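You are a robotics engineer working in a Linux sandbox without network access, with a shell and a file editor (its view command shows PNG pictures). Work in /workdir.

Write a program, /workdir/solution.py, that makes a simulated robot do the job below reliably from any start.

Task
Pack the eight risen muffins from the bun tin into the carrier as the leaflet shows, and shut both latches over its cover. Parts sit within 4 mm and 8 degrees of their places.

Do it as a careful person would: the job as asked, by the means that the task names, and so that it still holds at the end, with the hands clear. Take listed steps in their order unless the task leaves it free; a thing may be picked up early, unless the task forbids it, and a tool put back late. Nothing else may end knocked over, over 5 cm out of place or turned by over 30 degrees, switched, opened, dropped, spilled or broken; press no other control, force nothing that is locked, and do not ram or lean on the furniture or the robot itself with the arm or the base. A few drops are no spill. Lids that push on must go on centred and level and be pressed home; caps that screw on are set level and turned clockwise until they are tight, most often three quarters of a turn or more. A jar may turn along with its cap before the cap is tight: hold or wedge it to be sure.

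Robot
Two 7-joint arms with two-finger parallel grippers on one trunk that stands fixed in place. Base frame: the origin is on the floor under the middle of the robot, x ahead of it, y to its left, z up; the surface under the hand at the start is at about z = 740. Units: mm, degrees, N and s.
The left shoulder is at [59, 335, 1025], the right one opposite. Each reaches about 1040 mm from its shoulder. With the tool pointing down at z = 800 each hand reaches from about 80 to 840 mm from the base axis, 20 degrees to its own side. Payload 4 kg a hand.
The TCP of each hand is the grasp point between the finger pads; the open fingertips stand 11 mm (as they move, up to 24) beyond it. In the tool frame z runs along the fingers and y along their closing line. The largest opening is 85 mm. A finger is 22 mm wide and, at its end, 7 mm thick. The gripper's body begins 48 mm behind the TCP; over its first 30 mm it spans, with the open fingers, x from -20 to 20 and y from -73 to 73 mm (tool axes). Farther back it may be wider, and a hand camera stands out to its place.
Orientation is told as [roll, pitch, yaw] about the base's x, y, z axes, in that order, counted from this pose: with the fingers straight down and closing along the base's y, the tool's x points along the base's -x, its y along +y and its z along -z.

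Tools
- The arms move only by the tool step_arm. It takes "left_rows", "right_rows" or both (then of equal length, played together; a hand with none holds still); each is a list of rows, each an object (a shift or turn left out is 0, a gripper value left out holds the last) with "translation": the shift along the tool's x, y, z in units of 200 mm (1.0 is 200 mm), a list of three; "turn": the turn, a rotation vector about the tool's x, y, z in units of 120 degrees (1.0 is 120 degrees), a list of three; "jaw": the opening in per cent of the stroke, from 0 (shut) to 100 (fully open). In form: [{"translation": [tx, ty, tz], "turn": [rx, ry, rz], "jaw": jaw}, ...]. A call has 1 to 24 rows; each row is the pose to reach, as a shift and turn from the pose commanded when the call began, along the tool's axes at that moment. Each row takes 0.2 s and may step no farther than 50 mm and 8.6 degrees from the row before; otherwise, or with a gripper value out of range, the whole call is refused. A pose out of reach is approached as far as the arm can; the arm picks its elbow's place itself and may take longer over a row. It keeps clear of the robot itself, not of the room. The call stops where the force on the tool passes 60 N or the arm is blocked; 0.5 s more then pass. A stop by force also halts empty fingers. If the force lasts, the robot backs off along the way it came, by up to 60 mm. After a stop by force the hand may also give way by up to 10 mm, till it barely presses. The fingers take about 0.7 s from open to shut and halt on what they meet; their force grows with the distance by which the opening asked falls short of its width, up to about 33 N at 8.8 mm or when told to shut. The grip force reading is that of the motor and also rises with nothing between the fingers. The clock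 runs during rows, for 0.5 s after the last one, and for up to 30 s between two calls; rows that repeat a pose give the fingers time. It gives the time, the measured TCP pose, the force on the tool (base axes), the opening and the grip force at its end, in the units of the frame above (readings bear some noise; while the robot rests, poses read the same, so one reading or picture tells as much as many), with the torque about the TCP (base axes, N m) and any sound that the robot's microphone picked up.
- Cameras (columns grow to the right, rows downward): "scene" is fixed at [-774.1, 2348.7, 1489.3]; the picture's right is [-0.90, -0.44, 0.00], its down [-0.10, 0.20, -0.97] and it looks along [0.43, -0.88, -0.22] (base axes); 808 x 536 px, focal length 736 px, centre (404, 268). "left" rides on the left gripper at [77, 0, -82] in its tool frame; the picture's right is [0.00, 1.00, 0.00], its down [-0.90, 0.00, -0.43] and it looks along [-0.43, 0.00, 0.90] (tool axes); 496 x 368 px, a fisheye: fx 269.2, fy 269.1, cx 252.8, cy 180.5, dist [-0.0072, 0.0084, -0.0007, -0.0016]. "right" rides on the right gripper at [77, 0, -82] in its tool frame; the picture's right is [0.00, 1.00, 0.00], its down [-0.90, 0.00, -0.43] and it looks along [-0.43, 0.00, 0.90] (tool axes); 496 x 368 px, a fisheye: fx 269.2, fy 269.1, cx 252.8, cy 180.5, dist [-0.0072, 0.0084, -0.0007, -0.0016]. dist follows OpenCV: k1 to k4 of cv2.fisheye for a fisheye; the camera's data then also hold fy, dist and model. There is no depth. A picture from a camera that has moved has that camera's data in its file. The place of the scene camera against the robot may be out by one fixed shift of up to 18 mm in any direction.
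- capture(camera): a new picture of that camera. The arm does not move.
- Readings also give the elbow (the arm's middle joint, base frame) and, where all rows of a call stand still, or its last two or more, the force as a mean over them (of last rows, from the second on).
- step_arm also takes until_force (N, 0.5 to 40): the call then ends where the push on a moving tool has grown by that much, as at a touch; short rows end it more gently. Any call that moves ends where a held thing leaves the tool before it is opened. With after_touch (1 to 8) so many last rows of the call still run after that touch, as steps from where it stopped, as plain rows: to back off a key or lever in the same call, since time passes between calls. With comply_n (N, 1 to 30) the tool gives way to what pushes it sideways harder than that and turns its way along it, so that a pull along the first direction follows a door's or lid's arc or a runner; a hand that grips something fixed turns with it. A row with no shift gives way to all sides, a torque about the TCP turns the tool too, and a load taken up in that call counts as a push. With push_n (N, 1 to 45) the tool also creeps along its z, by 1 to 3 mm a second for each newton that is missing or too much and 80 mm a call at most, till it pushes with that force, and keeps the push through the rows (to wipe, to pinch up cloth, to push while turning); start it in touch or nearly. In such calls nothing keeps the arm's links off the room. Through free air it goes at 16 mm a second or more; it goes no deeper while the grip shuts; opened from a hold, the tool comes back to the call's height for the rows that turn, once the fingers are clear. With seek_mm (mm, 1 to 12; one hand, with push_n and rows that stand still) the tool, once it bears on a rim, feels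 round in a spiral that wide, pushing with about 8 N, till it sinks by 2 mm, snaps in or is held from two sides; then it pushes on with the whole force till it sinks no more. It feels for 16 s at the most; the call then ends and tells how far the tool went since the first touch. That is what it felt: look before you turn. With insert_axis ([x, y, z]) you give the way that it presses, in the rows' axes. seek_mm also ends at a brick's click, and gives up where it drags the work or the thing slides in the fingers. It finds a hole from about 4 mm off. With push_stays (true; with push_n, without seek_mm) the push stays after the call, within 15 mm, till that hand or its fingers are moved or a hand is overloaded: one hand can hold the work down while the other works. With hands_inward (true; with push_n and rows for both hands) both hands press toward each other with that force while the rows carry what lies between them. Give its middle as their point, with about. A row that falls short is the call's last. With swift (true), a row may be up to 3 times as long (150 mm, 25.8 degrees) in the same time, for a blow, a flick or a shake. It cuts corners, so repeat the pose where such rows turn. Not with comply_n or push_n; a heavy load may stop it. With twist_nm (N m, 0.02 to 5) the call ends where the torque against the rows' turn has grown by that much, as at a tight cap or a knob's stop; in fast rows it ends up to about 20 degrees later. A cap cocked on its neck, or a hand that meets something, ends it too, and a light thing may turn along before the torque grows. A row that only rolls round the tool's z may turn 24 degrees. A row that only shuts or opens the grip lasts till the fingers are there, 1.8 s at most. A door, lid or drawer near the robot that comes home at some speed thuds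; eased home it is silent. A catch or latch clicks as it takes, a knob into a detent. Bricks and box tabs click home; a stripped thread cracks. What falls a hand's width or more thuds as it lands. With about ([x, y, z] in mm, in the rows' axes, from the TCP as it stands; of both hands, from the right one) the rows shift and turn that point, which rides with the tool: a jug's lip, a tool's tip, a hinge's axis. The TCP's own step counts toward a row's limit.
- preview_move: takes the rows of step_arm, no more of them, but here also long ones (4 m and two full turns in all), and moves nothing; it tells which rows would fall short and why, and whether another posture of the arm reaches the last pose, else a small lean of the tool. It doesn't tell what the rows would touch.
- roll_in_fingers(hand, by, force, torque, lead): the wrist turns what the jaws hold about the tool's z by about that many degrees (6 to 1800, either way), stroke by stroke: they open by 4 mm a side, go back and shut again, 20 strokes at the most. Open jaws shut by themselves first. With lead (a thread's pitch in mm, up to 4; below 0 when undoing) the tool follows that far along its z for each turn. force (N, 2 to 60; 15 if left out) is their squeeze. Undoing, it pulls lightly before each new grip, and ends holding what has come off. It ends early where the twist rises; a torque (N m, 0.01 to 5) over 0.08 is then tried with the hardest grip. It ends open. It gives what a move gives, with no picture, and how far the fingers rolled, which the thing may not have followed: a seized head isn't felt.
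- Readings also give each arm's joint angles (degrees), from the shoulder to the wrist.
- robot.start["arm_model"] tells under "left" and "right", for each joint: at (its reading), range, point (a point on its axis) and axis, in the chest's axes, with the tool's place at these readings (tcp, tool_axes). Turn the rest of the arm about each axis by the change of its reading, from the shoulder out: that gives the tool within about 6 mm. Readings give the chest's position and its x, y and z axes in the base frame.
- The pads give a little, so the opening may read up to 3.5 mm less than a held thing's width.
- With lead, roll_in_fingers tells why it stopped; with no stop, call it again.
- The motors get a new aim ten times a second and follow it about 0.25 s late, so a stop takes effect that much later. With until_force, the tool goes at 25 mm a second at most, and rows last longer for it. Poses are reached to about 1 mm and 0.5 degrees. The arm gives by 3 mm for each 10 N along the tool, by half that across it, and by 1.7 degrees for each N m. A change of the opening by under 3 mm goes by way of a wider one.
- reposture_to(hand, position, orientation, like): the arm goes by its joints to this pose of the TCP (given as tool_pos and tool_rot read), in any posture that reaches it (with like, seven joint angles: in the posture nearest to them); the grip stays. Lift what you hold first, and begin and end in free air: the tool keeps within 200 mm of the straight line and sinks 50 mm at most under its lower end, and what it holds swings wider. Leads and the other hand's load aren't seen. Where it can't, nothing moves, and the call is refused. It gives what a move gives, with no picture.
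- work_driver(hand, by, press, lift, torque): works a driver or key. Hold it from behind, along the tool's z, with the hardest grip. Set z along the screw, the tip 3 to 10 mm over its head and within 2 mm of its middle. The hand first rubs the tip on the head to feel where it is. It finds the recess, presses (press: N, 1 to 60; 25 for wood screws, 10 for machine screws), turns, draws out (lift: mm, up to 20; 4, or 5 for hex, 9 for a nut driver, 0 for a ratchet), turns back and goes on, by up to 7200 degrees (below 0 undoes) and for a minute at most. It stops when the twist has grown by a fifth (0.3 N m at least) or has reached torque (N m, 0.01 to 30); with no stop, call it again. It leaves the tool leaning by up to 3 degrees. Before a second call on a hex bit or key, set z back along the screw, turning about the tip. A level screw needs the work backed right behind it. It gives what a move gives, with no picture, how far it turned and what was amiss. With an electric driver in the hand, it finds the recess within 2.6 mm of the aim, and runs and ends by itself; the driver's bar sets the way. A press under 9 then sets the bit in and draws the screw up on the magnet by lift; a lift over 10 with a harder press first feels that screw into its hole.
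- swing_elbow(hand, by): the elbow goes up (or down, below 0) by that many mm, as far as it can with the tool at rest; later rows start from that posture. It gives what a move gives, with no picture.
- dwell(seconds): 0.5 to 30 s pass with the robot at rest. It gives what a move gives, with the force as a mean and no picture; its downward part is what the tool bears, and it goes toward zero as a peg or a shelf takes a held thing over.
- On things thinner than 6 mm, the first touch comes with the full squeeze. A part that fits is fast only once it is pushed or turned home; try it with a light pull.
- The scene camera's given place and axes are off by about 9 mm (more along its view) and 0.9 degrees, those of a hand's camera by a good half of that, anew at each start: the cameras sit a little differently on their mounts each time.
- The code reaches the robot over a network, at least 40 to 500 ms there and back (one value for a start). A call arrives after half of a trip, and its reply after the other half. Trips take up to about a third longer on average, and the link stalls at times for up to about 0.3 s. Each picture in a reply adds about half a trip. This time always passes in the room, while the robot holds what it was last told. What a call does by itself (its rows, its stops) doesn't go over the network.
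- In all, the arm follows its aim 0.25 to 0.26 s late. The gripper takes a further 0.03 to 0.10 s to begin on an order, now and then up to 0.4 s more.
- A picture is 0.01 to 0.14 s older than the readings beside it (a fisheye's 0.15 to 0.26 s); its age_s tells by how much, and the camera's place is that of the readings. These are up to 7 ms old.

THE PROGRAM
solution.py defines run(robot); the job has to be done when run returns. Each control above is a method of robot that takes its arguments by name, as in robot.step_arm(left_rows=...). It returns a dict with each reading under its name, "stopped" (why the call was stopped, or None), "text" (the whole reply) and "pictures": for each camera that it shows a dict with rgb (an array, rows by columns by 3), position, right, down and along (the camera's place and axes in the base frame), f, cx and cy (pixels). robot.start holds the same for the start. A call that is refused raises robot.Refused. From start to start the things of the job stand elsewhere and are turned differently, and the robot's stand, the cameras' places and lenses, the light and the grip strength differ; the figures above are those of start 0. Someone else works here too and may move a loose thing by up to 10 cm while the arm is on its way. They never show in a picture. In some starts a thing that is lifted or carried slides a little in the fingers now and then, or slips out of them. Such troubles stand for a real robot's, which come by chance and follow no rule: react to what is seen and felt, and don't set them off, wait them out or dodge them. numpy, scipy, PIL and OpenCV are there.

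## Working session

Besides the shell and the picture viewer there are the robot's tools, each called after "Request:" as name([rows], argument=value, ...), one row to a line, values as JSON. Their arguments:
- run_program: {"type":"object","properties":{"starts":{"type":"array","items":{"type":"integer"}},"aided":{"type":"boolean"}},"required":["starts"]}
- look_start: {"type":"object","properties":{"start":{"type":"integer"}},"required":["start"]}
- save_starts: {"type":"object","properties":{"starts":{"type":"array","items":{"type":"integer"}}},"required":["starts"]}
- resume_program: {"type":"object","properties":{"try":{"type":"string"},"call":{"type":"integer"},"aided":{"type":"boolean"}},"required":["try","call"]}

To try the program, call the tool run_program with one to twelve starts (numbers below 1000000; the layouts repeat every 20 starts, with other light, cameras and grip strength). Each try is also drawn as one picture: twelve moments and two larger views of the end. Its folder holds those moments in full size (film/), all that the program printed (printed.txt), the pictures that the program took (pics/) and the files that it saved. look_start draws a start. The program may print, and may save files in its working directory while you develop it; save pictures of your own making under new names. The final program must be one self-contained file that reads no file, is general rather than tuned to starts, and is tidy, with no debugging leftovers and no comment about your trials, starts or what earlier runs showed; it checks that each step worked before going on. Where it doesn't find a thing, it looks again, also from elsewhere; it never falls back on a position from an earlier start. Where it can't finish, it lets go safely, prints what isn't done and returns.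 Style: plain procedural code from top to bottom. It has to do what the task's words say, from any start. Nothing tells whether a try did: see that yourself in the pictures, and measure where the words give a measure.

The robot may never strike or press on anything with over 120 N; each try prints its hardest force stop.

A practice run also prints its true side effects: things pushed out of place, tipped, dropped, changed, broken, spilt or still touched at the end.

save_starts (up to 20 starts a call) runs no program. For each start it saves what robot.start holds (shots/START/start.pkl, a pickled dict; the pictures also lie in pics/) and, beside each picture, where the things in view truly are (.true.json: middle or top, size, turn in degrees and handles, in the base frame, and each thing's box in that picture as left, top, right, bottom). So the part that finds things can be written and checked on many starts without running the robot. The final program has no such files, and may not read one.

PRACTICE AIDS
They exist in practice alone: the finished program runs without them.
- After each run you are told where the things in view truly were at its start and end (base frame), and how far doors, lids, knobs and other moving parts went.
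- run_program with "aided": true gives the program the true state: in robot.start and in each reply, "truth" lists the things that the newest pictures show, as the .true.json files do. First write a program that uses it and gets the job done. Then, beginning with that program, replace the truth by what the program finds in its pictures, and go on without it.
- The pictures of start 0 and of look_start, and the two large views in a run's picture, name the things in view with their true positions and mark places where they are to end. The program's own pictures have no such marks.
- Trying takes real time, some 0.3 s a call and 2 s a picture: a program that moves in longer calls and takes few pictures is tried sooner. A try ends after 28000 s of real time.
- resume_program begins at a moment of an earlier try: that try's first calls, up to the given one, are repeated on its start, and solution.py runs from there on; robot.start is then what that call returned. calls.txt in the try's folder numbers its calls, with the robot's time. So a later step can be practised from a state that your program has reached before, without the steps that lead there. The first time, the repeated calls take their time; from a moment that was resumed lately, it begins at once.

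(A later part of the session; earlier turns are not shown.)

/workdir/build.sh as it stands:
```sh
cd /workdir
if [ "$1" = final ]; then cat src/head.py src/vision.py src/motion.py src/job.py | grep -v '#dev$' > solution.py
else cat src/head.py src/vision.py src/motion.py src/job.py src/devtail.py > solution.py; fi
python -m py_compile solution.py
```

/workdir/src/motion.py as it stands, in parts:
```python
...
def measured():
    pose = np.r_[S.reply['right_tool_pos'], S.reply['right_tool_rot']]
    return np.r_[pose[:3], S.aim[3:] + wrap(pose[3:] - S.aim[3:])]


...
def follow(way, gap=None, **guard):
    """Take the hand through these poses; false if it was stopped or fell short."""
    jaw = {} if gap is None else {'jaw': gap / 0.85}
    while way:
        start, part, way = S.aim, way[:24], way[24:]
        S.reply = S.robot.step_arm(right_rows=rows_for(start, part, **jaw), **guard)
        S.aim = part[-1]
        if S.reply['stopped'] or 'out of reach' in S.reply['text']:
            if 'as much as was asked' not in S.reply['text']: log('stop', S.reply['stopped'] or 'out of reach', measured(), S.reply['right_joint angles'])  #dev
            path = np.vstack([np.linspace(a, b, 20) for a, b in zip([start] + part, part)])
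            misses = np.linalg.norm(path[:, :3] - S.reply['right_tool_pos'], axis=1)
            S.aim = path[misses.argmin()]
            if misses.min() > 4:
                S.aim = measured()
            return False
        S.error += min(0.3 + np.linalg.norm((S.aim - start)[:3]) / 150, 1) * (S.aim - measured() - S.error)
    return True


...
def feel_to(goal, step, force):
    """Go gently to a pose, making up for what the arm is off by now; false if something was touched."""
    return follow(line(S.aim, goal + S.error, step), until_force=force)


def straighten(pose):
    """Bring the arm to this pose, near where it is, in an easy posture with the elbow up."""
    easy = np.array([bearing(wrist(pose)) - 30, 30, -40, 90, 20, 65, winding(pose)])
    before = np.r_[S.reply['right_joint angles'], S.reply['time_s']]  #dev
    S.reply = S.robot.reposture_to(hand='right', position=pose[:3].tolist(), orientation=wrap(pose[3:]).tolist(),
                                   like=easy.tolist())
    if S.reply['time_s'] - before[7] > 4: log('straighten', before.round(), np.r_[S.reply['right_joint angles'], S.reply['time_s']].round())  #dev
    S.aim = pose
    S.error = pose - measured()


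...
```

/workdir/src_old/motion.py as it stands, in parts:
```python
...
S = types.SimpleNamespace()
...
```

```bash
cd /workdir && cat src/job.py
```

```text
# ---------------------------------------------------------------- keeping track of things

STEPS = [  # the leaflet's steps: part, and its place in the base (u along the latches, v across, height)
    [('flat deck', 0, 0, 3.5)],
    [('yellow', -40, 40, 6.7), ('yellow', 40, -40, 6.7), ('red', 40, 40, 6.7), ('red', -40, -40, 6.7)],
    [('legged deck', 0, 0, 6.7)],
    [('pink', -40, 40, 56.5), ('pink', 40, -40, 56.5), ('green', 40, 40, 56.5), ('green', -40, -40, 56.5)],
    [('cover', 0, 0, 16.0)]]
PERIOD = {'base': 180, 'cover': 180, **dict.fromkeys(DECKS, 90)}  # turns that leave a part looking the same
SURVEY = [((480, 110, 1170), 22, -80), ((330, 170, 1170), 22, -135), ((480, -100, 1190), 18, -170),
          ((330, -330, 1200), 18, -180), ((470, -590, 1190), 18, -215), ((350, -600, 1190), 15, -260)]
WORKSPACE = (130, 800, -900, 480)


def add(name, q, packed=False):
    S.things.append(types.SimpleNamespace(name=name, q=q, packed=packed))
    return S.things[-1]


def known(name, packed):
    return [thing for thing in S.things if thing.name == name and thing.packed == packed]


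def forget(things):
    S.things = [thing for thing in S.things if not any(thing is other for other in things)]


def base_pose():
    return known('base', True)[0].q


def within(q, thing_q, half):
    return np.abs((q[:3] - thing_q[:3]) @ turned(thing_q))[:2].max() < half


def body(thing):
    """Points whose hull holds the thing."""
    return put(np.vstack([slab(a + r, b + r, r, 0, top) for a, b, r, top in SOLIDS[thing.name][:1]]), thing.q)


def unobstructed(views, things):
    for thing in things:
        views = [without(view, body(thing)) for view in views]
    return views


def turned_like(q, name, yaw):
    """The same pose of a part, with its yaw told as near to this one as its symmetry allows."""
    return np.r_[q[:3], yaw + (wrap(q[3] - yaw, PERIOD[name]) if name in PERIOD else 0), q[4:]]


def seat(part):
    """Where a part belongs. The decks have play: legs go by their sockets, muffins by deck and base alike."""
    name, u, v, z = part
    below = [deck for deck in S.things if deck.name in DECKS and deck.packed and deck.name != name]
    q = base_pose()
    if below and name != 'cover':
        deck = turned_like(max(below, key=lambda deck: deck.q[2]).q, 'flat deck', q[3])
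        q = (q + deck) / 2 if name in COLOURS else deck
    q = np.r_[q[:2], TABLE, q[3], 0, 0]
    return np.r_[put([u, v, z], q), q[3:]]


def landmark():
    """The part of the carrier that is best seen from above."""
    return (known('legged deck', True) or known('base', True))[0]


def shift_carrier(q):
    """Note that the landmark, and with it all that is packed, stands at this pose."""
    old = landmark().q
    change = frame(q, turned(q)) @ np.linalg.inv(frame(old, turned(old)))
    for thing in S.things:
        if thing.packed:
            thing.q = thing_pose(change @ frame(thing.q, turned(thing.q)))


def landmark_views(views):
    """The views without the parts that stand over the landmark; the cover is clear."""
    mark = landmark()
    level = mark.q[2] + DECKS.get(mark.name, 0) - 20
    return unobstructed(views, [thing for thing in S.things if thing is not mark and thing.q[2] > level
                                and thing.name in COLOURS + ('legged deck',) and within(thing.q, mark.q, 95)])


def muffins_show(view):
    """Whether one of the upper muffins is seen right where it should be; glare on the cover may hide the others."""
    shares = [share([view], thing.name, put(lathe((19, 28)), thing.q))
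              for thing in known('pink', True) + known('green', True)]
    log('  muffins show', np.array(shares, float).round(2).tolist())  #dev
    return any(found is not None and found > 0.8 for found in shares)


def track_carrier(views, slack=4.0, least=0.4):
    """Bring the carrier's pose up to date; false if it is not where it was."""
    mark = landmark()
    hazy = S.held is not None and S.held.name == 'cover'
    if hazy and S.held.q[2] > mark.q[2] + DECKS[mark.name] and not any(muffins_show(view) for view in views):
        return False
    q, support = fit(mark.name, mark.q, landmark_views(views), [slack, slack, 0, slack / 2, 0, 0], (6, 4, 2))
    log('track', mark.name, (q - mark.q)[[0, 1, 3]], support)  #dev
    if support > 0.4:
        shift_carrier(q)
    return support > least or hazy


def find_carrier(views):
    """Look for the carrier, where it was or nearby."""
    if track_carrier(views):
        return True
    mark = landmark()
    for q in search(mark.name, views, around(mark.q, 150), mark.q[2], 0.35)[:1]:
        q, support = fit(mark.name, turned_like(q, mark.name, mark.q[3]), views, [10, 10, 0, 5, 0, 0])
        log('refind', q, support)  #dev
        if support > 0.2:
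            shift_carrier(q)
            return track_carrier(views)
    return False


def standing(q):
    """The pose of a muffin outside the carrier, at the height of what it stands on."""
    in_tin = any(within(q, tin.q, 100) for tin in known('tin', False))
    return np.r_[q[:2], TABLE + (3 if in_tin else 0), 0, 0, 0]


def survey(attempt=0):
    """Look over the whole table, from other places at each attempt, and note what stands outside the carrier."""
    shift = np.array([(0, 0, 0), (90, 90, -20), (-50, -110, -40), (100, -90, 0)][attempt % 4])
    S.survey = [look_from(place + shift, pitch, yaw) for place, pitch, yaw in SURVEY]
    if S.gain is None:
        S.gain = balance(S.survey)
    note_things(S.survey)


def note_things(views):
    carrier = [thing for thing in S.things if thing.packed]
    in_carrier = [thing for thing in S.things if carrier and within(thing.q, base_pose(), 95)]
    for name in ('leaflet', 'tin', 'flat deck', 'legged deck', 'cover'):
        if not any(thing.name == name for thing in in_carrier):
            matches = search(name, views, (480, 840, -500, 150) if name == 'leaflet' else WORKSPACE, least=0.55)
            if matches:
                forget(known(name, False))
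                add(name, matches[0])
    forget([thing for thing in S.things if thing.name in COLOURS + ('sunken',)
            and not any(thing is other for other in in_carrier)])
    views = unobstructed(views, carrier)
    for colour in COLOURS:
        for q in search(colour, views, WORKSPACE):
            add('sunken' if is_sunken(views, q) else colour, standing(q))
    log('things', ' '.join('%s(%d,%d)' % (t.name[:4], *t.q[:2]) for t in S.things))  #dev


def calibrate():
    """Find the base, and from views of it all round the error of the camera's mount."""
    for attempt in range(4):
        survey(attempt)
        matches = search('base', S.survey, WORKSPACE, least=0.55)
        if not matches:
            continue
        q, views = matches[0], []
        for turn, height, offset, pitch in ((-270, 290, 0, 15), (-190, 245, 60, 0), (-110, 330, 30, 15), (-30, 240, 80, 0)):
            yaw = bearing(q[:3] - SHOULDER) + turn
            views.append(look_from(put([-offset, 0, height], np.r_[q[:3], yaw, 0, 0]), pitch, yaw))
        q, support = fit('base', q, views, [10, 10, 0, 5, 0, 0], (20, 12, 6, 3, 2, 2), calibrate=True)
        log('calibrate', q, support, S.mount)  #dev
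        if support > 0.65:
            q = fit('base', q, views + S.survey, [2, 2, 0, 2, 0, 0], (6, 3, 2, 2), calibrate=True)[0]
            log('calibrate', q, S.mount)  #dev
            add('base', q, packed=True)
            note_things(S.survey)
            return
        S.mount = np.zeros(6)
    raise RuntimeError('the base was not found')


def overview():
    """Two views of the carrier from above, side by side, with its pose brought up to date."""
    for attempt in range(4):
        q = landmark().q
        yaw = bearing(q[:3] - SHOULDER) - 180 + (0, 50, -50, 90)[attempt]
        height = max(thing.q[2] + SOLIDS[thing.name][-1][3] for thing in S.things if within(thing.q, q, 95))
        place = np.r_[q[:2], max(height + 190, 1000) + 40 * attempt, yaw, 0, 0]
        views = [look_from(put([-30, side, 0], place), 12, yaw) for side in (-60, 60)]
        if find_carrier(views) and apart(landmark().q, q) < 25:
            if known('legged deck', True):  # the decks have some play in the base
                q, support = fit('base', base_pose(), unobstructed(views, [landmark()]), [3, 3, 0, 1, 0, 0], (6, 4, 2))
                log('base', (q - base_pose())[[0, 1, 3]], support)  #dev
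                if support > 0.6:
                    known('base', True)[0].q = q
            return views
    raise RuntimeError('the carrier is lost from sight')


def inspect(parts):
    """Look which of these parts sit in their places; gives those that do not."""
    views = overview()
    missing = list(parts)
    for name in dict.fromkeys(part[0] for part in parts):
        height = seat(parts[0])[2]
        forget([thing for thing in S.things if thing.name == name and within(thing.q, base_pose(), 95)])
        for q in search(name, views, around(base_pose(), 100), height, 0.5):
            turn, tilt = 5 * (name in PERIOD), 3 * (name in DECKS)
            q, support = fit(name, q, views, [10, 10, 10, turn, tilt, tilt], (16, 9, 5, 3, 2))
            if support < 0.4 or not within(q, base_pose(), 95):
                log('inspect rejects', name, q, support)  #dev
                continue
            fits = [part for part in missing if part[0] == name and sits(q, part)]
            log('inspect', name, min((turned_like(q, name, seat(p)[3]) - seat(p) for p in parts), key=lambda d: np.hypot(*d[:2])), support, bool(fits))  #dev
            add(name, np.r_[q[:2], height, q[3], 0, 0] if fits else q, packed=bool(fits))
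            missing = [part for part in missing if part not in fits]
    return missing


def sits(q, part):
    place = seat(part)
    off = turned_like(q, part[0], place[3]) - place
    rise = 5.5 if part[0] in COLOURS else 3
    return np.hypot(*off[:2]) < 3.5 and abs(off[2]) < rise and abs(off[3]) < 4 and np.hypot(*off[4:]) < 1.5


# ---------------------------------------------------------------- picking and placing

GRIPS = {  # height of the spot that is gripped, opening to approach, opening to hold, opening to let go
    'flat deck': (24, 47, 0, 45), 'legged deck': (70, 47, 0, 45), 'cover': (117, 47, 0, 45),
    **dict.fromkeys(COLOURS, (22, 70, 48.5, 65))}
HOVERS = {  # heights over its seat: for the first look, for the last look, and of the rim it has to pass
    'flat deck': (48, 29, 19.5), 'legged deck': (55, 24, 16), 'cover': (92, 20, 8), **dict.fromkeys(COLOURS, (48, 17, 8))}


def grip_pose(name, q, pitch, yaw, floor=0.0):
    """The tool pose that grips a part standing at q, with the fingertips no lower than the floor."""
    pose = np.r_[0, 0, 0, 0, pitch, yaw]
    if name not in COLOURS:
        axes = turned(np.r_[0, 0, 0, 0, q[4:]]) @ rot(pose)
        return tool_pose(frame(put([0, 0, GRIPS[name][0]], q) - 14 * axes[:, 2], axes), pose)
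    axes = rot(pose)
    pose = np.r_[put([0, 0, GRIPS[name][0]], q) - 10.3 * axes[:, 2], pose[3:]]
    lowest = pose[2] + fingertip(53) * axes[2, 2] - 11 * abs(axes[2, 0])
    return raised(pose, max(max(floor, q[2] + 11) - lowest, 0))


def floor_at(q):
    """How low the fingertips may go beside a muffin."""
    if within(q, base_pose(), 95):
        return TABLE + 24.5
    return TABLE + (17.5 if q[2] > TABLE + 1.5 else 0)


def plan(thing, place):
    """Choose the pitch of the tool, and its yaws for picking the thing up and for setting it down."""
    name, q = thing.name, thing.q
    others = [other for other in S.things if other is not thing]
    yaws = np.arange(-375, 90, 15.0) + (q[3] % 15 if name in PERIOD else 0)
    if name == 'cover':
        yaws = yaws[np.abs(wrap(yaws - q[3], 180)) < 1]
    best = (np.inf, None)
    for pitch in range(-25, 61, 5):
        picks = [grip_pose(name, q, pitch, yaw, floor_at(q)) for yaw in yaws]
        picks = [pose for pose in picks if reachable(pose) and reachable(raised(pose, 110))]
        if not picks or abs(pitch) / 20 > best[0]:
            continue
        for pick, cost in zip(picks, crowding(picks, GRIPS[name][1], others)):
            cost += abs(pitch) / (20 if pitch > 0 else 10) + (winding(pick) / 200) ** 2
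            if name in DECKS:
                cost += abs(wrap(pick[5] - q[3], 90)) / 60
            if cost > best[0]:
                continue
            period = PERIOD.get(name, 90)
            first = (place[3] + (45 if name in COLOURS else pick[5] - q[3])) % period - 540
            ends = [grip_pose(name, place, pitch, yaw) for yaw in np.arange(first, 90, period)]
            ends = [pose for pose in ends if reachable(pose) and reachable(raised(pose, 90))]
            if not ends:
                continue
            for end, more in zip(ends, crowding([raised(pose, 15) for pose in ends], GRIPS[name][3], others)):
                total = cost + more + (winding(end) / 200) ** 2 + abs(winding(end) - winding(pick)) / 300
                if total < best[0]:
                    best = (total, (pitch, pick[5], end[5]))
    S.cost = best[0]  #dev
    if best[1] is None:
        raise RuntimeError(f'no grip reaches the {name}')
    return best[1]


def pick(thing, pitch, yaw):
    """Look at the thing closely and grip it; false if it is not there or the grip comes to nothing."""
    name, q = thing.name, thing.q
    _, opening, closed, _ = GRIPS[name]
    grip = grip_pose(name, q, pitch, yaw, floor_at(q))
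    travel(raised(grip, max(110, 905 - grip[2])), 85)
    views = [look()]
    matches = search(name, views, around(q, 20), q[2], 0.5)
    if not matches or (name in COLOURS and is_sunken(views, matches[0])):
        log('not there', name)  #dev
        return False
    turn = 0 if name in COLOURS else 5
    q, support = fit(name, turned_like(np.r_[matches[0][:4], q[4:]], name, q[3]), views, [10, 10, 0, turn, 0, 0])
    move(raised(grip_pose(name, q, pitch, yaw, floor_at(q)), 35), opening)
    views.append(look())
    q, support = fit(name, q, views, [10, 10, 0, turn, 0, 0], (12, 7, 4, 2))
    propped, better = fit(name, q, views, [10, 10, 10, turn, turn / 2, turn / 2], (12, 7, 4, 2))
    if better > max(support + 0.15, 0.6):  # it rests on something
        q = propped
        log('propped', name, q, support, better)  #dev
    log('pick', name, (pitch, int(yaw)), q - thing.q, support)  #dev
    if fit(name, q, views[1:], [1, 1, 0, 0, 0, 0], (3, 2))[1] < 0.4:  # moved since the first look
        log('not there any more', name)  #dev
        return False
    check(name, q)  #dev
    grip = grip_pose(name, q, pitch, yaw + (q[3] - thing.q[3] if name == 'cover' else 0), floor_at(q))
    if not (feel_to(raised(grip, 22), 5, 4) and feel_to(grip, 4, 4)):
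        if measured()[2] > grip[2] + 3:
            return False
        move(raised(S.aim, 1.5), rest=0)
    set_gap(closed)
    S.held, S.picked = thing, measured()
    S.grasp = np.linalg.inv(frame(S.picked, rot(S.picked))) @ frame(q, turned(q))
    S.grasp[1, 3] -= (S.grasp @ [0, 0, GRIPS[name][0], 1])[1]  # the fingers have centred it
    forget([thing])
    return holding()


def held_pose(pose):
    return thing_pose(frame(pose, rot(pose)) @ S.grasp)


def pose_to_seat(part, near):
    """The tool pose, turned about as the given one, that puts the held part in its place."""
    q = turned_like(seat(part), part[0], held_pose(near)[3])
    return tool_pose(frame(q, turned(q)) @ np.linalg.inv(S.grasp), near)


def measure_grasp(view):
    """See how the part lies in the fingers now, for it may have slid."""
    name, axes, q = S.held.name, rot(view['pose']), held_pose(view['pose'])
    spot = put([0, 0, GRIPS[name][0]], q)
    shifts = [4 * UP, axes[:, 0] * (0.7 if name in COLOURS else 3), axes[:, 1] * 0.4]
    pivots = [(axes[:, 1], 1.5), (UP, 3), (axes[:, 0], 0.5)] if name in DECKS else []
    slack = [np.r_[shift, 0, 0, 0] for shift in shifts]
    slack += [angle * np.r_[np.radians(np.cross(axis, q[:3] - spot)), axis[2], axis[:2]] for axis, angle in pivots]
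    found, support = fit(name, q, [view], np.array(slack).T, (16, 9, 5, 3, 2))
    log('grasp', (found - q)[:3] @ axes, (found - q)[3:], support)  #dev
    if support > 0.35 and (name in DECKS or np.linalg.norm((found - q)[:3]) > 2.5):
        S.grasp = np.linalg.inv(frame(view['pose'], axes)) @ frame(found, turned(found))
    S.held.q = held_pose(view['pose'])
    check(name, S.held.q)  #dev


def beside_load(view):
    """The view without what the held part hides; the cover is clear but for its handle."""
    return without(view, put(OUTLINES['cover'][1], S.held.q) if S.held.name == 'cover' else body(S.held))


def seek_carrier():
    """With a part in the hand, look for the carrier from higher up and from both sides."""
    middle, views = raised(S.aim, max(1000 - S.aim[2], 0)), []
    aside = np.r_[rot(middle)[:, 1] * (230 if S.held.name in DECKS else 90), 0, 0, 0]
    for side in (-1, 1):
        if not travel(in_free_air(middle + side * aside)):
            return False
        view = look()
        S.held.q = held_pose(view['pose'])
        views.append(beside_load(view))
    return find_carrier(views)


def line_up(part, near):
    """Measure the held part and the carrier in one picture; gives the tool pose that seats it, if all is in place."""
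    view = look()
    measure_grasp(view)
    if track_carrier([beside_load(view)], 4.0 if part[0] in COLOURS else 1.0, least=0.2):
        return pose_to_seat(part, near)
    return None


def set_in(part, goal):
    """Carry the held part to its place and lower it in; true once it is down and let go."""
    high, low, rim = HOVERS[part[0]]
    for nudge in ((0, 0), (0, 0), (2, 0), (-2, 0), (0, 2), (0, -2)):
        if not travel(raised(pose_to_seat(part, goal), high)):
            return False
        seated = line_up(part, goal)
        if seated is not None:
            feel_to(raised(seated, high - 6), 3, 3) and feel_to(raised(seated, low), 5, 3)
            follow([S.aim] * 2)
            seated = line_up(part, goal) if holding() else None
        if seated is None:
            if not (holding() and seek_carrier()):
                return False
            continue
        aim = seated + S.error + np.r_[rot(seated)[:2, :2] @ nudge, 0, 0, 0, 0]
        heights = np.r_[low - 3:rim + 3:-3, rim + 3:rim - 2:-1, rim - 2:3:-3, 3:-7:-1]  # slowly at the rim and the seat
        follow([raised(aim, height) for height in heights], until_force=2.5)
        if not holding():
            return False
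        log('touch', part[0], measured() - seated, S.reply['right_ft_force'])  #dev
        if measured()[2] < seated[2] + (2.8 if part[0] in COLOURS else 4):
            let_go()
            return True
        move(raised(S.aim, seated[2] + high - S.aim[2]), step=8, rest=0)
    return False


def let_go():
    """Ease off the push, open the fingers and draw them straight up."""
    if holding():
        move(raised(S.aim, 0.7), rest=0)
    S.held.q, S.held.packed = held_pose(measured()), False
    set_gap(GRIPS[S.held.name][3])
    S.held = None
    move(within_reach(raised(S.aim, 45)), step=15, rest=0)


def put_back():
    """Set a part that is still held down where it was picked up, and empty the hand."""
    if holding() and travel(raised(S.picked, 25)):
        feel_to(raised(S.picked, 10), 4, 3) and feel_to(raised(S.picked, -15), 1.5, 3)
    let_go()


def transfer(part):
    """Bring one part from where it stands to its place in the carrier; false if something went wrong."""
    name, place = part[0], seat(part)
    loose = known(name, False)
    if not loose:
        return False
    thing = min(loose, key=lambda thing: apart(thing.q, base_pose()))
    pitch, pick_yaw, end_yaw = plan(thing, place)
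    if pick(thing, pitch, pick_yaw) and set_in(part, np.r_[place[:3], 0, pitch, end_yaw]):
        S.things.append(thing)
        thing.packed = name in COLOURS
        return True
    if S.held:
        put_back()
    return False


def pack(parts):
    """Do one step of the leaflet and check it; after a mishap, look at everything anew and go on."""
    missing = parts
    for attempt in range(10):
        went_well = all(transfer(part) for part in missing)
        missing = inspect(parts)
        if not missing:
            return
        if not went_well:
            survey(attempt)
    raise RuntimeError('could not seat: ' + ', '.join(part[0] for part in missing))


# ---------------------------------------------------------------- latches

def latch_pose(side, stance, opening, off=0.0):
    """The tool pose at which the side of the shut fingers bears on a latch that stands open by this angle.

    The stance is the tool's roll, its lean away from the cover, its yaw, and how far the fingers
    reach below the tip of the open latch. With off, the fingers stay that far from it."""
    roll, lean, yaw, overlap = stance
    outward, a = side * turned(base_pose())[:, 0], np.radians(opening)
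    facing = np.sign(np.cos(np.radians(yaw - bearing(outward))))
    lean, overlap = max(lean, np.interp(opening, [15, 60], [8, 0])), np.interp(opening, [20, 65], [11, overlap])
    pose = np.r_[0, 0, 0, roll, facing * lean, yaw]
    radius = off + 100.3 + 33 * np.sin(a) + 1.5 * np.cos(a) - overlap * np.tan(np.clip(a, 0, np.radians(lean)))
    edge = base_pose()[:3] + radius * outward + (7 + 33 * np.cos(a) - overlap) * UP
    return np.r_[edge - rot(pose) @ [11 * facing, 0, 24], pose[3:]]


def plan_latch(side):
    """Choose the stance for pushing a latch shut."""
    heading, best = bearing(side * turned(base_pose())[:, 0]), (np.inf, None)
    others = [thing for thing in S.things if thing.name != 'base']
    for roll, lean, yaw, overlap in itertools.product(
            range(-50, 51, 10), range(0, 26, 5), np.arange(heading % 180 - 540, 90, 180), (11, 7, 3.5)):
        stance = (roll, lean, yaw, overlap)
        cost = (abs(roll) + lean) / 20 + (11 - overlap) / 8 + 3 * (abs(wrap(yaw - heading)) < 90)
        if cost > best[0] or overlap + 22 * np.sin(np.radians(lean)) + 7 * np.sin(np.radians(abs(roll))) > 18:
            continue
        poses = [latch_pose(side, stance, *state) for state in ((65, 5), (30, 0), (0, 0))]
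        if all(reachable(pose, 165) for pose in poses + [raised(poses[0], 40)]):
            cost += crowding(poses, 0, others).max() * 2
            best = min(best, (cost, stance), key=lambda choice: choice[0])
    S.cost = best[0]  #dev
    if best[1] is None:
        raise RuntimeError('a latch is out of reach')
    return best[1]


def seen_open(view, side):
    """An open latch shows white where a shut one leaves the table or the tin in sight."""
    points = np.array([(side * u, v, 7 + (u - 100) * 0.47) for u in range(116, 128, 2) for v in range(-15, 16, 3)])
    white = share([view], 'white', put(points, base_pose()))
    log('latch white', side, white)  #dev
    return white is None or white > 0.7


def push_latch(side, attempt):
    """Swing one latch up against the cover with the shut fingers; true if it clicked."""
    overview()
    stance = plan_latch(side)
    log('latch', side, np.round(stance))  #dev
    away = np.r_[side * turned(base_pose())[:, 0], 0, 0, 0]
    start = latch_pose(side, stance, 65, (5, 8, 3.5, 11)[attempt])
    above = raised(start + 30 * np.tan(np.radians(stance[1])) * away, 30)
    travel(raised(above, 110), 0)
    if attempt == 0 and not seen_open(look(), side):  # the carrier has been moved
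        return False
    clicked = False
    if move(above, until_force=6) and feel_to((2 * above + start) / 3, 3, 4):
        feel_to(start, 3, 4)
    log('latch start', measured() - start, S.reply['right_ft_force'])  #dev
    if measured()[2] < start[2] + stance[3] - 2:
        for openings in [range(65, 13, -3), [12, 10], [8], [6], [4], [2], [0], [-2]]:
            free = follow([latch_pose(side, stance, opening) + S.error for opening in openings], until_force=6)
            clicked = 'click' in S.reply['text']
            if clicked or not free:
                break
        log('latch end', openings[-1], clicked, S.reply['right_ft_force'])  #dev
        move(S.aim + 5 * away, step=5, rest=0)
    move(within_reach(raised(S.aim, 110)), step=25, rest=0)
    return clicked


def look_at_latch(side):
    """A picture from straight above a latch, with the camera on the outer side of the hand."""
    place = put([side * 125, 0, 280], base_pose())
    easy = bearing(place - SHOULDER) - 150
    return look_from(place, 12, easy + np.clip(wrap(bearing(base_pose()[:3] - place) - easy), -130, 130))


def shut_latches():
    """Push each latch until it has clicked and is no longer seen open."""
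    sides = {1, -1}
    for attempt in range(4):
        sides = {side for side in sides if not push_latch(side, attempt)}
        sides |= {side for side in {1, -1} - sides if seen_open(look_at_latch(side), side)}
        if not sides:
            return
    raise RuntimeError('a latch does not shut')


# ---------------------------------------------------------------- the job

def run(robot):
    S.robot, S.reply = robot, robot.start
    S.mount, S.error = np.zeros(6), np.zeros(6)  # of the camera on the hand, and of the arm against its aim
    S.gain, S.things, S.held, S.aim = None, [], None, None
    to_do = ['flat deck', 'lower muffins', 'legged deck', 'upper muffins', 'cover', 'latches']
    try:
        get_ready()
        calibrate()
        for parts in STEPS:
            pack(parts)
            to_do.pop(0)
        shut_latches()
        print('Done: the muffins are packed and both latches are shut.')
    except (RuntimeError, ValueError, robot.Refused) as trouble:
        print(f'Stopped ({trouble}). Not done: {", ".join(to_do)}.')
    try:
        if S.held:
            put_back()
        if S.aim is not None:
            move(within_reach(raised(S.aim, max(1050 - S.aim[2], 0))), 85)
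    except (RuntimeError, ValueError, robot.Refused) as trouble:
        print(f'The hand could not be drawn clear ({trouble}).')
```

```bash
cd /workdir && cat src/vision.py src/devtail.py src/inject.py && cat ev.py t14.py t16.py && ls
```

```text
# ---------------------------------------------------------------- camera and colours

def camera(view, mount=None):
    """Place and axes of the hand camera, corrected by the error of its mount."""
    mount = S.mount if mount is None else mount
    return view['position'] + mount[:3] @ view['axes'], cv2.Rodrigues(np.radians(mount[3:]))[0] @ view['axes']


def project(view, points, mount=None):
    centre, axes = camera(view, mount)
    q = (points - centre) @ axes.T
    r = np.hypot(q[..., 0], q[..., 1]) + 1e-9
    t = np.minimum(np.arctan2(r, q[..., 2]), 1.4)
    s = t * np.polyval([*view['dist'][::-1], 1], t * t) / r
    return np.stack([view['cx'] + view['f'] * s * q[..., 0], view['cy'] + view['fy'] * s * q[..., 1]], -1)


def sample(image, pixels):
    pixels = pixels.astype(np.float32)
    return cv2.remap(image, pixels[..., 0], pixels[..., 1], cv2.INTER_LINEAR)


def without(view, points, grow=3):
    """The view with all that lies behind the hull of these points marked as not seen."""
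    points = np.vstack([points, (points[::3, None] + points[::4]).reshape(-1, 3) / 2])
    hull, seen = cv2.convexHull(project(view, points).astype(np.int32)), view['seen'].copy()
    cv2.fillConvexPoly(seen, hull, 0)
    cv2.polylines(seen, [hull], True, 0, 2 * grow)
    return dict(view, seen=seen)


def make_view(picture, pose, gap):
    u, _, vt = np.linalg.svd(np.array([picture['right'], picture['down'], picture['along']]))
    view = dict(picture, axes=u @ vt, position=np.array(picture['position'], float), pose=pose, masks={},
                rgb=picture['rgb'].astype(np.float32), seen=np.zeros(picture['rgb'].shape[:2], np.float32))
    view['seen'][4:-30, 8:-8] = 1
    end = fingertip(gap)
    for side in (-1, 1):
        for xs, ys, zs in (((-12, 12), (gap / 2, gap / 2 + 8), (end - 40, end)),
                           ((-14, 14), (gap / 2, gap / 2 + 22), (end - 65, end - 37)),
                           ((-20, 20), (15, gap / 4 + 52), (-78, end - 60))):
            box = np.array([[x, side * y, z] for x in xs for y in ys for z in zs])
            view = without(view, pose[:3] + box @ rot(pose).T)
    return view


def balance(views):
    """Gains that bring the wooden table to a fixed colour, whatever the light."""
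    pixels = np.concatenate([view['rgb'][20:200:3, 100:400:3].reshape(-1, 3) for view in views]) + 1
    wood = (pixels[:, 0] > 1.3 * pixels[:, 2]) & (pixels[:, 0] > 1.05 * pixels[:, 1]) & (pixels.sum(1) > 80)
    return (np.array([170, 135, 88]) / np.median(pixels[wood], 0)).astype(np.float32)


def is_colour(rgb, colour):
    r, g, b = np.moveaxis(rgb * S.gain + 2, -1, 0)
    warm, cold = np.log(r / g), np.log(b / g)
    if colour == 'teal':
        return (warm < -0.25) & (cold > -0.4) & (cold < 0.15) & (g > 15)
    if colour == 'green':
        return (warm < 0.06) & (cold < -0.55) & (g > 30)
    if colour == 'yellow':
        return (warm > 0.07) & (warm < 0.55) & (cold < -0.8) & (g > 40)
    if colour == 'red':
        return (warm > 0.8) & (cold < 0.1) & (r > 50)
    if colour == 'pink':
        return (warm > 0.34) & (warm < 0.85) & (cold > np.clip(0.35 - warm, -0.27, -0.1)) & (r > 60)
    if colour == 'grey':
        return (warm > -0.4) & (warm < 0.15) & (cold > -0.2) & (g < 130)
    return (np.abs(warm - 0.02) < 0.15) & (cold > -0.27) & (cold < 0.05) & (g > 70)


def mask(view, colour):
    if colour not in view['masks']:
        view['masks'][colour] = np.float32(is_colour(cv2.GaussianBlur(view['rgb'], (3, 3), 0.7), colour))
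    return view['masks'][colour]


def share(views, colour, points):
    """How much of what is seen at these points has the colour; None if they are out of sight."""
    pixels = [project(view, points[None]) for view in views]
    seen = [sample(view['seen'], at) for view, at in zip(views, pixels)]
    if np.sum(seen) < len(points) / 2:
        return None
    return np.sum([w * sample(mask(view, colour), at) for view, at, w in zip(views, pixels, seen)]) / np.sum(seen)


# ---------------------------------------------------------------- coarse search by templates

def layers(name, u, v):
    """Template of a thing, seen from above: (colour, height, where it is, where it is not, weight)."""
    if name == 'leaflet':
        v, foot = np.abs(v), (u > 0) & (u < 40)
        return [('white', 3, foot & (v < 205), (u < 0) & (u > -20) & (v < 205), 0.6),
                ('white', 3, foot & (v < 205) & (v > 150), foot & (v > 222) & (v < 260), 0.4)]
    u, v = np.abs(u), np.abs(v)
    square, r = np.maximum(u, v), np.hypot(u, v)
    if name == 'base':
        return [('teal', 14, (square > 82) & (square < 93) & (r < 122), (square > 99) & (square < 111), 0.75),
                ('white', 15, (u > 106) & (u < 127) & (v < 17), (v > 106) & (v < 127) & (u < 17), 0.25)]
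    if name in DECKS:
        return [('white', DECKS[name], (square < 75) & (square > 62), (square > 81) & (square < 92), 0.7),
                ('teal', DECKS[name] + 24, r < 7, (r > 16) & (r < 30), 0.3)]
    if name == 'cover':
        return [('teal', 118, (u < 45) & (v < 6), ((u > 53) | (v > 13)) & (u < 66) & (v < 28), 1.0)]
    if name == 'tin':
        return [('grey', 14, (square > 98) & (square < 111), (square > 120) & (square < 133), 1.0)]
    return [(name, 25, r < 22, (r > 31) & (r < 38), 1.0)]


TEMPLATES = {  # half the width, the size of a cell, the yaws to try
    'leaflet': (270, 5, range(-24, 25, 3)), 'tin': (190, 5, range(0, 90, 3)),
    'base': (160, 3, range(0, 180, 3)), 'cover': (72, 3, range(0, 180, 3)),
    **dict.fromkeys(DECKS, (132, 3, range(0, 90, 3))), **dict.fromkeys(COLOURS, (39, 3, [0]))}


def chart(views, colour, grid, z):
    """Map of a colour on a level plane: 1 where it is seen, -1 where it is not, 0 where unknown."""
    points = np.dstack([grid, np.full(grid.shape[:2], z)])
    total, weight = np.zeros(grid.shape[:2], np.float32), np.full(grid.shape[:2], 0.003, np.float32)
    for view in views:
        pixels, ray = project(view, points), points - camera(view)[0]
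        w = sample(view['seen'], pixels) * np.float32(ray[..., 2] ** 2 / np.sum(ray * ray, -1)) ** 3
        total += w * (2 * sample(mask(view, colour), pixels) - 1)
        weight += w
    return total / weight


def search(name, views, area, foot=TABLE, least=0.64):
    """Poses, best first, at which a thing's template matches in an area (x0, x1, y0, y1)."""
    half, cell, yaws = TEMPLATES[name]
    half //= cell
    xs, ys = (np.arange(a - half * cell, b + (half + 1) * cell, cell) for a, b in (area[:2], area[2:]))
    grid = np.stack(np.meshgrid(xs, ys), -1)
    x, y = np.meshgrid(*[np.arange(-half, half + 1) * cell] * 2)
    charts = [chart(views, colour, grid, foot + z) for colour, z, *_ in layers(name, x, y)]
    scores = []
    for a in np.radians(yaws):
        parts = layers(name, x * np.cos(a) + y * np.sin(a), y * np.cos(a) - x * np.sin(a))
        kernels = [np.float32(w / 2 * (on / on.sum() - off / off.sum())) for _, _, on, off, w in parts]
        scores.append(sum(cv2.matchTemplate(found, kernel, cv2.TM_CCORR) for found, kernel in zip(charts, kernels)))
    best, turn, grid = np.max(scores, 0), np.argmax(scores, 0), grid[half:-half, half:-half]
    matches = []
    while best.max() > least:
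        i = np.unravel_index(best.argmax(), best.shape)
        S.scores.append(best[i])  #dev
        matches.append(np.array([*grid[i], foot, yaws[turn[i]], 0.0, 0.0]))
        best[np.linalg.norm(grid - grid[i], axis=-1) < (45 if name in COLOURS else 140)] = -2
    return matches


def is_sunken(views, q):
    """A sunken muffin has a dark crater where a risen one has its dome."""
    middle, ring = put(lathe((2, 22), (5, 22)), q), put(lathe((19, 23), (21, 23)), q)
    ratios = []
    for view in views:
        pixels = [project(view, points[None]) for points in (middle, ring)]
        if min(sample(view['seen'], at).mean() for at in pixels) > 0.7:
            ratios.append(np.divide(*[np.median(sample(view['rgb'], at).max(-1)) + 1 for at in pixels]))
    S.ratio = ratios  #dev
    return bool(ratios) and np.median(ratios) < 0.7


# ---------------------------------------------------------------- fine fit of outlines

OUTLINES = {  # colour, and the points whose hull is seen in that colour
    'base': ('teal', np.vstack([slab(94.8, 94.8, 20, 0, 15.5), slab(86, 86, 8, 23)])),
    'flat deck': ('white', slab(77.75, 77.75, 6, 0, 3.5)),
    'legged deck': ('white', slab(77.75, 77.75, 6, 48, 50)),
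    'cover': ('teal', slab(47.2, 7.4, 1, 90, 121)),
    **{colour: (colour, lathe((26.7, 22), (24, 26), (18, 30), (8, 33))) for colour in COLOURS}}


def edges(view, name, q, reach):
    """Look for the outline within reach (pixels) of where the pose puts it.

    Gives the points of the shape, the pixels found for them, their normals, and all its points in sight."""
    colour, shape = OUTLINES[name]
    rays = put(shape, q) - camera(view)[0]
    plane = np.linalg.svd(rays.mean(0)[None])[2]
    flat = np.float32(1000 * (rays @ plane[1:].T) / (rays @ plane[:1].T))
    hull = cv2.convexHull(flat, returnPoints=False).ravel()
    a, b = shape[hull], shape[np.roll(hull, -1)]
    length = np.linalg.norm(b - a, axis=1) + 1e-9
    ends = np.cumsum(length)
    at = np.arange(0.5, ends[-1], 3.0 if ends[-1] > 300 else 1.5)
    k = np.searchsorted(ends, at)
    along = (b - a)[k] / length[k, None]
    points = b[k] - along * (ends[k] - at)[:, None]
    pixels = project(view, put(points, q))
    tangent = project(view, put(points + 0.1 * along, q)) - pixels
    tangent /= np.linalg.norm(tangent, axis=1)[:, None] + 1e-9
    normal = tangent[:, ::-1] * [1, -1]
    normal *= np.sign(np.sum(normal * (pixels - project(view, put(shape.mean(0), q))), 1))[:, None]
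    steps = np.arange(-reach - 2.5, reach + 2.6, 0.5)
    across = pixels[:, None] + normal[:, None] * steps[:, None]
    profile = sum(sample(view['rgb'], across + shift * tangent[:, None]) for shift in (-1, 0, 1)) / 3
    slope = cv2.GaussianBlur(np.linalg.norm((profile[:, :-2] - profile[:, 2:]) * S.gain, axis=-1), (5, 1), 1.0)
    inside = is_colour(profile, colour)
    hazy = 0.3 if colour == 'white' else 0.0  # through the cover, what lies beyond a deck looks white too
    merit = inside[:, :-10] * np.where(inside[:, 10:], hazy, 1.0) * slope[:, 4:-4]
    rows, best = np.arange(len(points)), merit.argmax(1) + 4
    before, peak, after = (slope[rows, best + d] for d in (-1, 0, 1))
    offset = steps[best + 1] + 0.25 * (before - after) / np.minimum(before - 2 * peak + after, -1e-6)
    in_sight = sample(view['seen'], across)[rows, np.where(merit.max(1) > 0, best + 1, len(steps) // 2)] > 0.99
    good = in_sight & (merit.max(1) > 4) & (peak >= before) & (peak >= after)
    return points[good], (pixels + normal * offset[:, None])[good], normal[good], points[in_sight]


def fit(name, q, views, slack, reaches=(9, 5, 3, 2), calibrate=False):
    """Fit a pose to the outlines in the views; gives it with the share of the visible outline that matches.

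    Slack tells how freely each of its six values may change. To calibrate, the camera's mount is fitted too."""
    q0, mount0 = np.array(q, float), S.mount
    slack = np.diag(slack) if np.ndim(slack) == 1 else slack
    give = np.r_[slack, 0 * slack][:, slack.any(0)]
    if calibrate:
        give = np.c_[give, np.diag([0, 0, 0, 0, 0, 0, 5, 5, 5, 0.6, 0.6, 0.6])[:, 6:]]

    def unpack(x):
        return np.split(np.r_[q0, mount0] + give @ x, 2)

    def misses(x):
        q, mount = unpack(x)
        gaps = [np.sum((project(view, put(points, q), mount) - pixels) * normal, 1)
                for view, (points, pixels, normal, _) in zip(views, found)]
        if name in COLOURS:  # the fringe of the paper case makes a muffin's size uncertain
            gaps = [gap - gap.sum() / (len(gap) + 3) for gap in gaps]
        return np.concatenate(gaps)

    x = np.zeros(give.shape[1])
    for reach in reaches:
        found = [edges(view, name, q, reach) for view in views]
        x = least_squares(lambda x: np.r_[reach / 10 * np.arcsinh(misses(x) * 10 / reach), x], x, max_nfev=12).x
        q, S.mount = unpack(x)
    matched = np.vstack([each[0] for each in found])[np.abs(misses(x)) < 1.5]
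    in_sight = np.vstack([each[3] for each in found])
    support = len(matched) / max(len(in_sight), 30)
    if name in DECKS or name == 'base':  # a square shifted along two of its sides still matches on those
        hits, chances = (np.bincount(abs(p[:, 0]) > abs(p[:, 1]), minlength=2) for p in (matched, in_sight))
        support = min(support, *((hits + 3) / (chances + 4)))
    return q, support


import pickle, traceback
np.set_printoptions(suppress=True, linewidth=250, precision=1)
S.scores = []
S.n = 0
S.truth = None
LOUD = ('stop', 'straighten', 'not there', 'refind', 'inspect rejects', 'error')
def log(*a):
    t = ' '.join('%.2f' % x if isinstance(x, float) else str(x) for x in a)
    with open('log.txt', 'a') as f: f.write('%6.1f #%d %s\n' % (S.reply['time_s'], S.n - 1, t))
NM = {'base': 'carrier base', 'cover': 'carrier cover'}
def check(name, q):
    T = [t for t in S.truth or [] if t['name'] == NM.get(name, name if 'deck' in name else f'small {name} muffin')]
    if T:
        t = min(T, key=lambda t: apart(q, t['centre']))
        c = put([0, 0, t['size'][2] / 2], q)
        log('   truth', name, (c - t['centre']) @ rot(S.aim), wrap(q[3] - t['yaw'], PERIOD[name]) if name in PERIOD else '', 'tilt', t.get('tilt'), np.hypot(*q[4:]))
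LIMIT = 2000
def look():
    if S.reply['time_s'] > LIMIT: raise RuntimeError('dev time limit')
    r = S.robot.capture(camera='right'); pic = r['pictures']['right']; S.truth = r.get('truth')
    with open('shots.pks', 'ab') as f:
        pickle.dump(dict(pic=pic, pose=measured(), gap=S.reply['right_finger_gap'], truth=S.truth, mount=S.mount, gain=S.gain, things=S.things, held=S.held,
                         grasp=getattr(S, 'grasp', None), joints=S.reply['right_joint angles'], time=S.reply['time_s']), f)
    S.n += 1
    return make_view(pic, measured(), S.reply['right_finger_gap'])
_run = run
def run(robot):
    try: _run(robot)
    except Exception:
        log('error', traceback.format_exc()); print(traceback.format_exc()[-600:])


# ---- test only: faults put in on purpose
LIMIT = 2600
_set_in, _push_latch = set_in, push_latch
S.done = set()
def fake_shift(why):
    a = S.rng.uniform(0, 2 * np.pi); d = S.rng.uniform(45, 85)
    q = landmark().q + [d * np.cos(a), d * np.sin(a), 0, S.rng.uniform(-12, 12), 0, 0]
    log('inject shift', why, q - landmark().q)
    shift_carrier(q)
def set_in(part, goal):
    if not hasattr(S, 'rng'): S.rng = np.random.default_rng(int(abs(base_pose()[0]) * 1000))
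    key = part[0]
    if key not in S.done and key in WHICH:
        S.done.add(key)
        if MODE == 'shift':
            fake_shift(key)
        else:
            way = route(raised(pose_to_seat(part, goal), HOVERS[key][0]))
            k = min(int(S.rng.integers(2, 6)), len(way) - 4)
            follow(way[:k]); log('inject drop', key, S.aim - S.picked)
            follow(way[k:k + 3], GRIPS[key][3]); set_gap(GRIPS[key][2])
    return _set_in(part, goal)
def push_latch(side, attempt):
    return _push_latch(side, attempt)
import sys,glob,re
for f in sorted(glob.glob(f'/workdir/runs/{sys.argv[1]}_start*/log.txt'),key=lambda f:int(re.search(r'start(\d+)',f)[1])):
    L=open(f).read().splitlines(); print('==',f.split('/')[-2],L[-1][:12]); seen=set()
    for l in L:
        l=re.sub(r' +',' ',l); show=bool(re.search(r'stop|not there|refind|error|False|inject|Trace',l))
        m=re.search(r'grasp \[(.*?)\] \[(.*)\] (\S+)$',l)
        if m: show=max(abs(float(x)) for x in m[1].split())>2.3 or float(m[3])<0.45
        m=re.search(r'(track|\d base) .*\[(.*?)\] (\S+)$',l)
        if m: show=max(abs(float(x)) for x in m[2].split())>3.5 or float(m[3])<0.5 and m[1]=='track'
        m=re.search(r'touch .*? \[(.*?)\]',l)
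        if m: d=[float(x) for x in m[1].split()]; show=abs(d[2])>2.2
        m=re.search(r'latch start \[(.*?)\]',l)
        if m: show=float(m[1].split()[2])>1.5
        m=re.search(r'latch white \S+ (\S+)',l)
        if m: show=m[1]=='None' or 0.3<float(m[1])<0.8
        if ' things ' in l: n=l.split()[1]; show=n not in('#5','#9'); l=l[:20]
        if show: print('  ',l[:150])
import glob,re,numpy as np,sys
T={};I={};G={}
for f in sorted(sum([glob.glob(f'runs/{r}_start*/log.txt') for r in sys.argv[1:]],[])):
    name=None
    for l in open(f):
        l=re.sub(r' +',' ',l)
        m=re.search(r'pick (\w+( deck)?)',l)
        if m: name=m[1]; first=True
        m=re.search(r'touch (\w+( deck)?) \[(.*?)\]',l)
        if m and first: T.setdefault(m[1],[]).append(float(m[3].split()[2])); first=False
        m=re.search(r'inspect (\w+) \[(.*?)\] (\S+) True',l)
        if m: I.setdefault(m[1],[]).append([float(x) for x in m[2].split()[:3]])
        m=re.search(r'grasp \[(.*?)\] \[(.*)\] (\S+)$',l)
        if m: G.setdefault(name,[]).append([float(x) for x in m[1].split()]+[float(m[3])])
np.set_printoptions(precision=1,suppress=True,linewidth=200)
P=[0,2,10,50,90,98,100]
for k,v in T.items(): print('touch',k,len(v),np.percentile(v,P))
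for k,v in I.items(): v=np.array(v); print('inspect',k,len(v),'z',np.percentile(v[:,2],P),'xy',np.percentile(np.hypot(v[:,0],v[:,1]),P))
for k,v in G.items(): v=np.array(v); print('grasp',k,len(v),'z',np.percentile(v[:,2],P),'sup',np.percentile(v[:,3]*10,P))
exec(open('t9.py').read())
M=[];D=[]
for f in sorted(sum([glob.glob(f'runs/{r}_start*/shots.pks') for r in sys.argv[1:]],[])):
    X=load(f); T={}
    x=[x for x in X if x['truth'] and sum('muffin' in t['name'] and 'sunk' not in t['name'] and t['centre'][2]>761 for t in x['truth'])>=6][-1]
    L=x['truth']; g=lambda n:[t for t in L if t['name']==n]
    if not g('carrier base'): continue
    b=g('carrier base')[0]; B=np.r_[b['centre'],b['yaw'],0,0]
    for n in ('flat deck','legged deck','carrier cover'):
        for t in g(n):
            if apart(t['centre'],B)<9: D.append((len(n),*((t['centre']-B[:3])@turned(B))[:2],wrap(t['yaw']-B[3],90)))
    for t in L:
        if 'small' in t['name'] and apart(t['centre'],B)<70:
            p=((t['centre']-B[:3])@turned(B))[:2]; e=p-40*np.sign(p)
            d=g('legged deck' if t['centre'][2]>790 else 'flat deck')
            if not d: continue
            Q=np.r_[d[0]['centre'],d[0]['yaw'],0,0]; p2=((t['centre']-Q[:3])@turned(Q))[:2]; e2=p2-40*np.sign(p2)
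            M.append((t['centre'][2]>790,np.hypot(*e),np.hypot(*e2),e2@np.sign(p2)/2**.5,t.get('tilt',0)))
M=np.array(M,float);D=np.array(D); np.set_printoptions(precision=2)
for k in (0,1): m=M[M[:,0]==k]; print(k,len(m),'to base',np.percentile(m[:,1],[50,90,100]),'to deck',np.percentile(m[:,2],[50,90,100]),'radial',m[:,3].mean(),'tilt',m[:,4].max())
for k in np.unique(D[:,0]): d=D[D[:,0]==k]; print(k,len(d),np.percentile(np.hypot(d[:,1],d[:,2]),[50,90,100]),abs(d[:,3]).max())
print(X[-1]['truth'][0])
__pycache__
ba.py
build.sh
c1.py
dev.py
ev.py
kin.py
lib0.py
mont.py
mounts.pkl
pics
proto.py
proto_lib.py
runs
shots
sol_016.py
sol_017.py
sol_020.py
sol_021.py
solution.py
src
src_old
start0
summ.py
t1.py
t10.py
t11.py
t12.py
t13.py
t14.py
t15.py
t16.py
t2.py
t3.py
t4.py
t5.py
t6.py
t7.py
t8.py
t9.py
up.py
v
vis0.py
```

```bash
cd /workdir && python - <<'E'
import re
p='src/motion.py'; s=open(p).read()
s=s.replace("        S.error += min(0.3 + np.linalg.norm((S.aim - start)[:3]) / 150, 1) * (S.aim - measured() - S.error)\n",
            "        S.error += 0.2 * (S.aim - measured() - S.error)\n")
s=s.replace("""    S.aim = pose
    S.error = pose - measured()
""","""    S.aim, S.error = pose, np.zeros(6)
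""")
s=s.replace('"""Go gently to a pose, making up for what the arm is off by now; false if something was touched."""','"""Go gently to a pose, making up for the arm\'s steady error; false if something was touched."""')
open(p,'w').write(s)
E
sh build.sh && python t14.py 020 021; ls runs | tail -20; ls runs/021_start113; tail -30 runs/021_start113/printed.txt; cat t9.py
```

```text
touch flat deck 24 [0.  0.  0.1 0.5 0.8 1.  1.1]
touch yellow 48 [-0.2 -0.1  0.1  0.3  0.5  0.8  2.4]
touch red 48 [0.1 0.1 0.1 0.3 0.8 2.3 6.3]
touch legged deck 24 [-0.7 -0.7 -0.6 -0.2  0.2  2.1  3.6]
touch pink 49 [-1.7 -1.  -0.7 -0.5  0.1  1.4  3.8]
touch green 48 [-0.9 -0.9 -0.7 -0.5 -0.3  1.8  2.6]
touch cover 24 [-0.1 -0.1  0.   0.2  0.7  1.3  1.6]
inspect yellow 52 z [-3.3 -2.5 -2.1 -0.9 -0.2 -0.1  0.5] xy [0.1 0.2 0.3 1.  1.6 2.3 2.5]
inspect red 48 z [-1.4 -1.3 -0.8  0.3  1.2  1.7  2.1] xy [0.1 0.3 0.4 1.2 1.9 2.7 3.3]
inspect pink 51 z [-3.5 -3.5 -3.  -1.8 -0.8 -0.3  1. ] xy [0.1 0.1 0.2 0.7 1.2 2.  2.4]
inspect green 49 z [-2.5 -2.1 -1.6 -0.4  0.7  1.   1.2] xy [0.1 0.1 0.3 0.8 1.4 1.8 1.8]
inspect cover 24 z [-1.7 -1.6 -1.4 -1.2 -0.7  0.   0.6] xy [0.2 0.3 0.6 1.1 1.7 2.2 2.2]
grasp flat deck 48 z [-0.5 -0.4 -0.3  0.   0.4  0.8  1.8] sup [5.4 5.5 6.4 8.5 8.8 9.  9. ]
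grasp yellow 96 z [-1.  -0.8 -0.6  0.1  0.9  1.9  5. ] sup [5.6 5.9 6.6 7.6 8.8 9.3 9.6]
grasp red 110 z [-1.1 -1.  -0.7  0.2  1.2  1.9  2. ] sup [4.4 4.8 6.4 7.6 9.4 9.8 9.9]
grasp legged deck 48 z [-1.7 -0.6 -0.3  0.3  1.   2.1  2.2] sup [6.3 7.1 8.7 9.3 9.7 9.8 9.8]
grasp pink 108 z [-4.1 -2.3 -1.1  0.   1.2  2.   2.5] sup [4.7 5.3 6.  7.2 8.4 9.  9.6]
grasp green 96 z [-3.1 -1.1 -0.7  0.   0.8  1.2  1.3] sup [5.  6.1 6.8 8.1 8.8 9.3 9.4]
grasp cover 48 z [-2.2 -2.  -1.2 -0.6 -0.1  3.5  5.6] sup [ 6.8  7.8  8.4  9.2  9.6  9.8 10. ]
020_start94
020_start97
020_start98
020_start99
021_start103
021_start105
021_start108
021_start109
021_start111
021_start112
021_start113
021_start115
021_start116
021_start120
021_start127
021_start138
022_start113
023_start109
023_start113
023_start82
calls.txt
film
film.png
log.txt
pics
printed.txt
shots.pks
solution.py
Done: the muffins are packed and both latches are shut.
from dev import *
import sys
exec(open('solution.py').read()); log=lambda *a:None
def state(x):
    S.mount,S.gain,S.things,S.held,S.grasp,S.truth=[x[k] for k in ('mount','gain','things','held','grasp','truth')]; S.aim=x['pose']; S.reply={'time_s':0,'right_finger_gap':x['gap']}
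    return make_view(x['pic'],x['pose'],x['gap'])
def tq(x,n,near=None):
    T=[t for t in x['truth'] if t['name']==NM.get(n,n if 'deck' in n else f'small {n} muffin')]
    t=min(T,key=lambda t:apart(x['pose'] if near is None else near,t['centre']))
    return np.r_[t['centre'][:2],t['centre'][2]-{'cover':61,'flat deck':16,'legged deck':39,'base':11.5}.get(n,16.3),t['yaw'],0,0],t
def draw(v,n,q,half=None,sc=1,reach=3):
    pts,px,nm,_=edges(v,n,q,reach); c=project(v,put(OUTLINES[n][1].mean(0),q)); im=bgr(v)
    M=np.array([[sc,0,sc*(half-c[0])],[0,sc,sc*(half-c[1])]]) if half else np.eye(3)[:2]*sc
    im=cv2.warpAffine(im,M,(int(2*half*sc),)*2 if half else (int(496*sc),int(368*sc)),flags=cv2.INTER_CUBIC)
    for p in px[::2]: cv2.circle(im,tuple((M@[*p,1]).round().astype(int)),1,(0,255,255),-1)
    for p in project(v,put(pts,q))[1::2] if len(pts) else []: cv2.circle(im,tuple((M@[*p,1]).round().astype(int)),1,(255,0,0),-1)
    return im
def shots(r,s): return load(f'/workdir/runs/{r}_start{s}/shots.pks')
```

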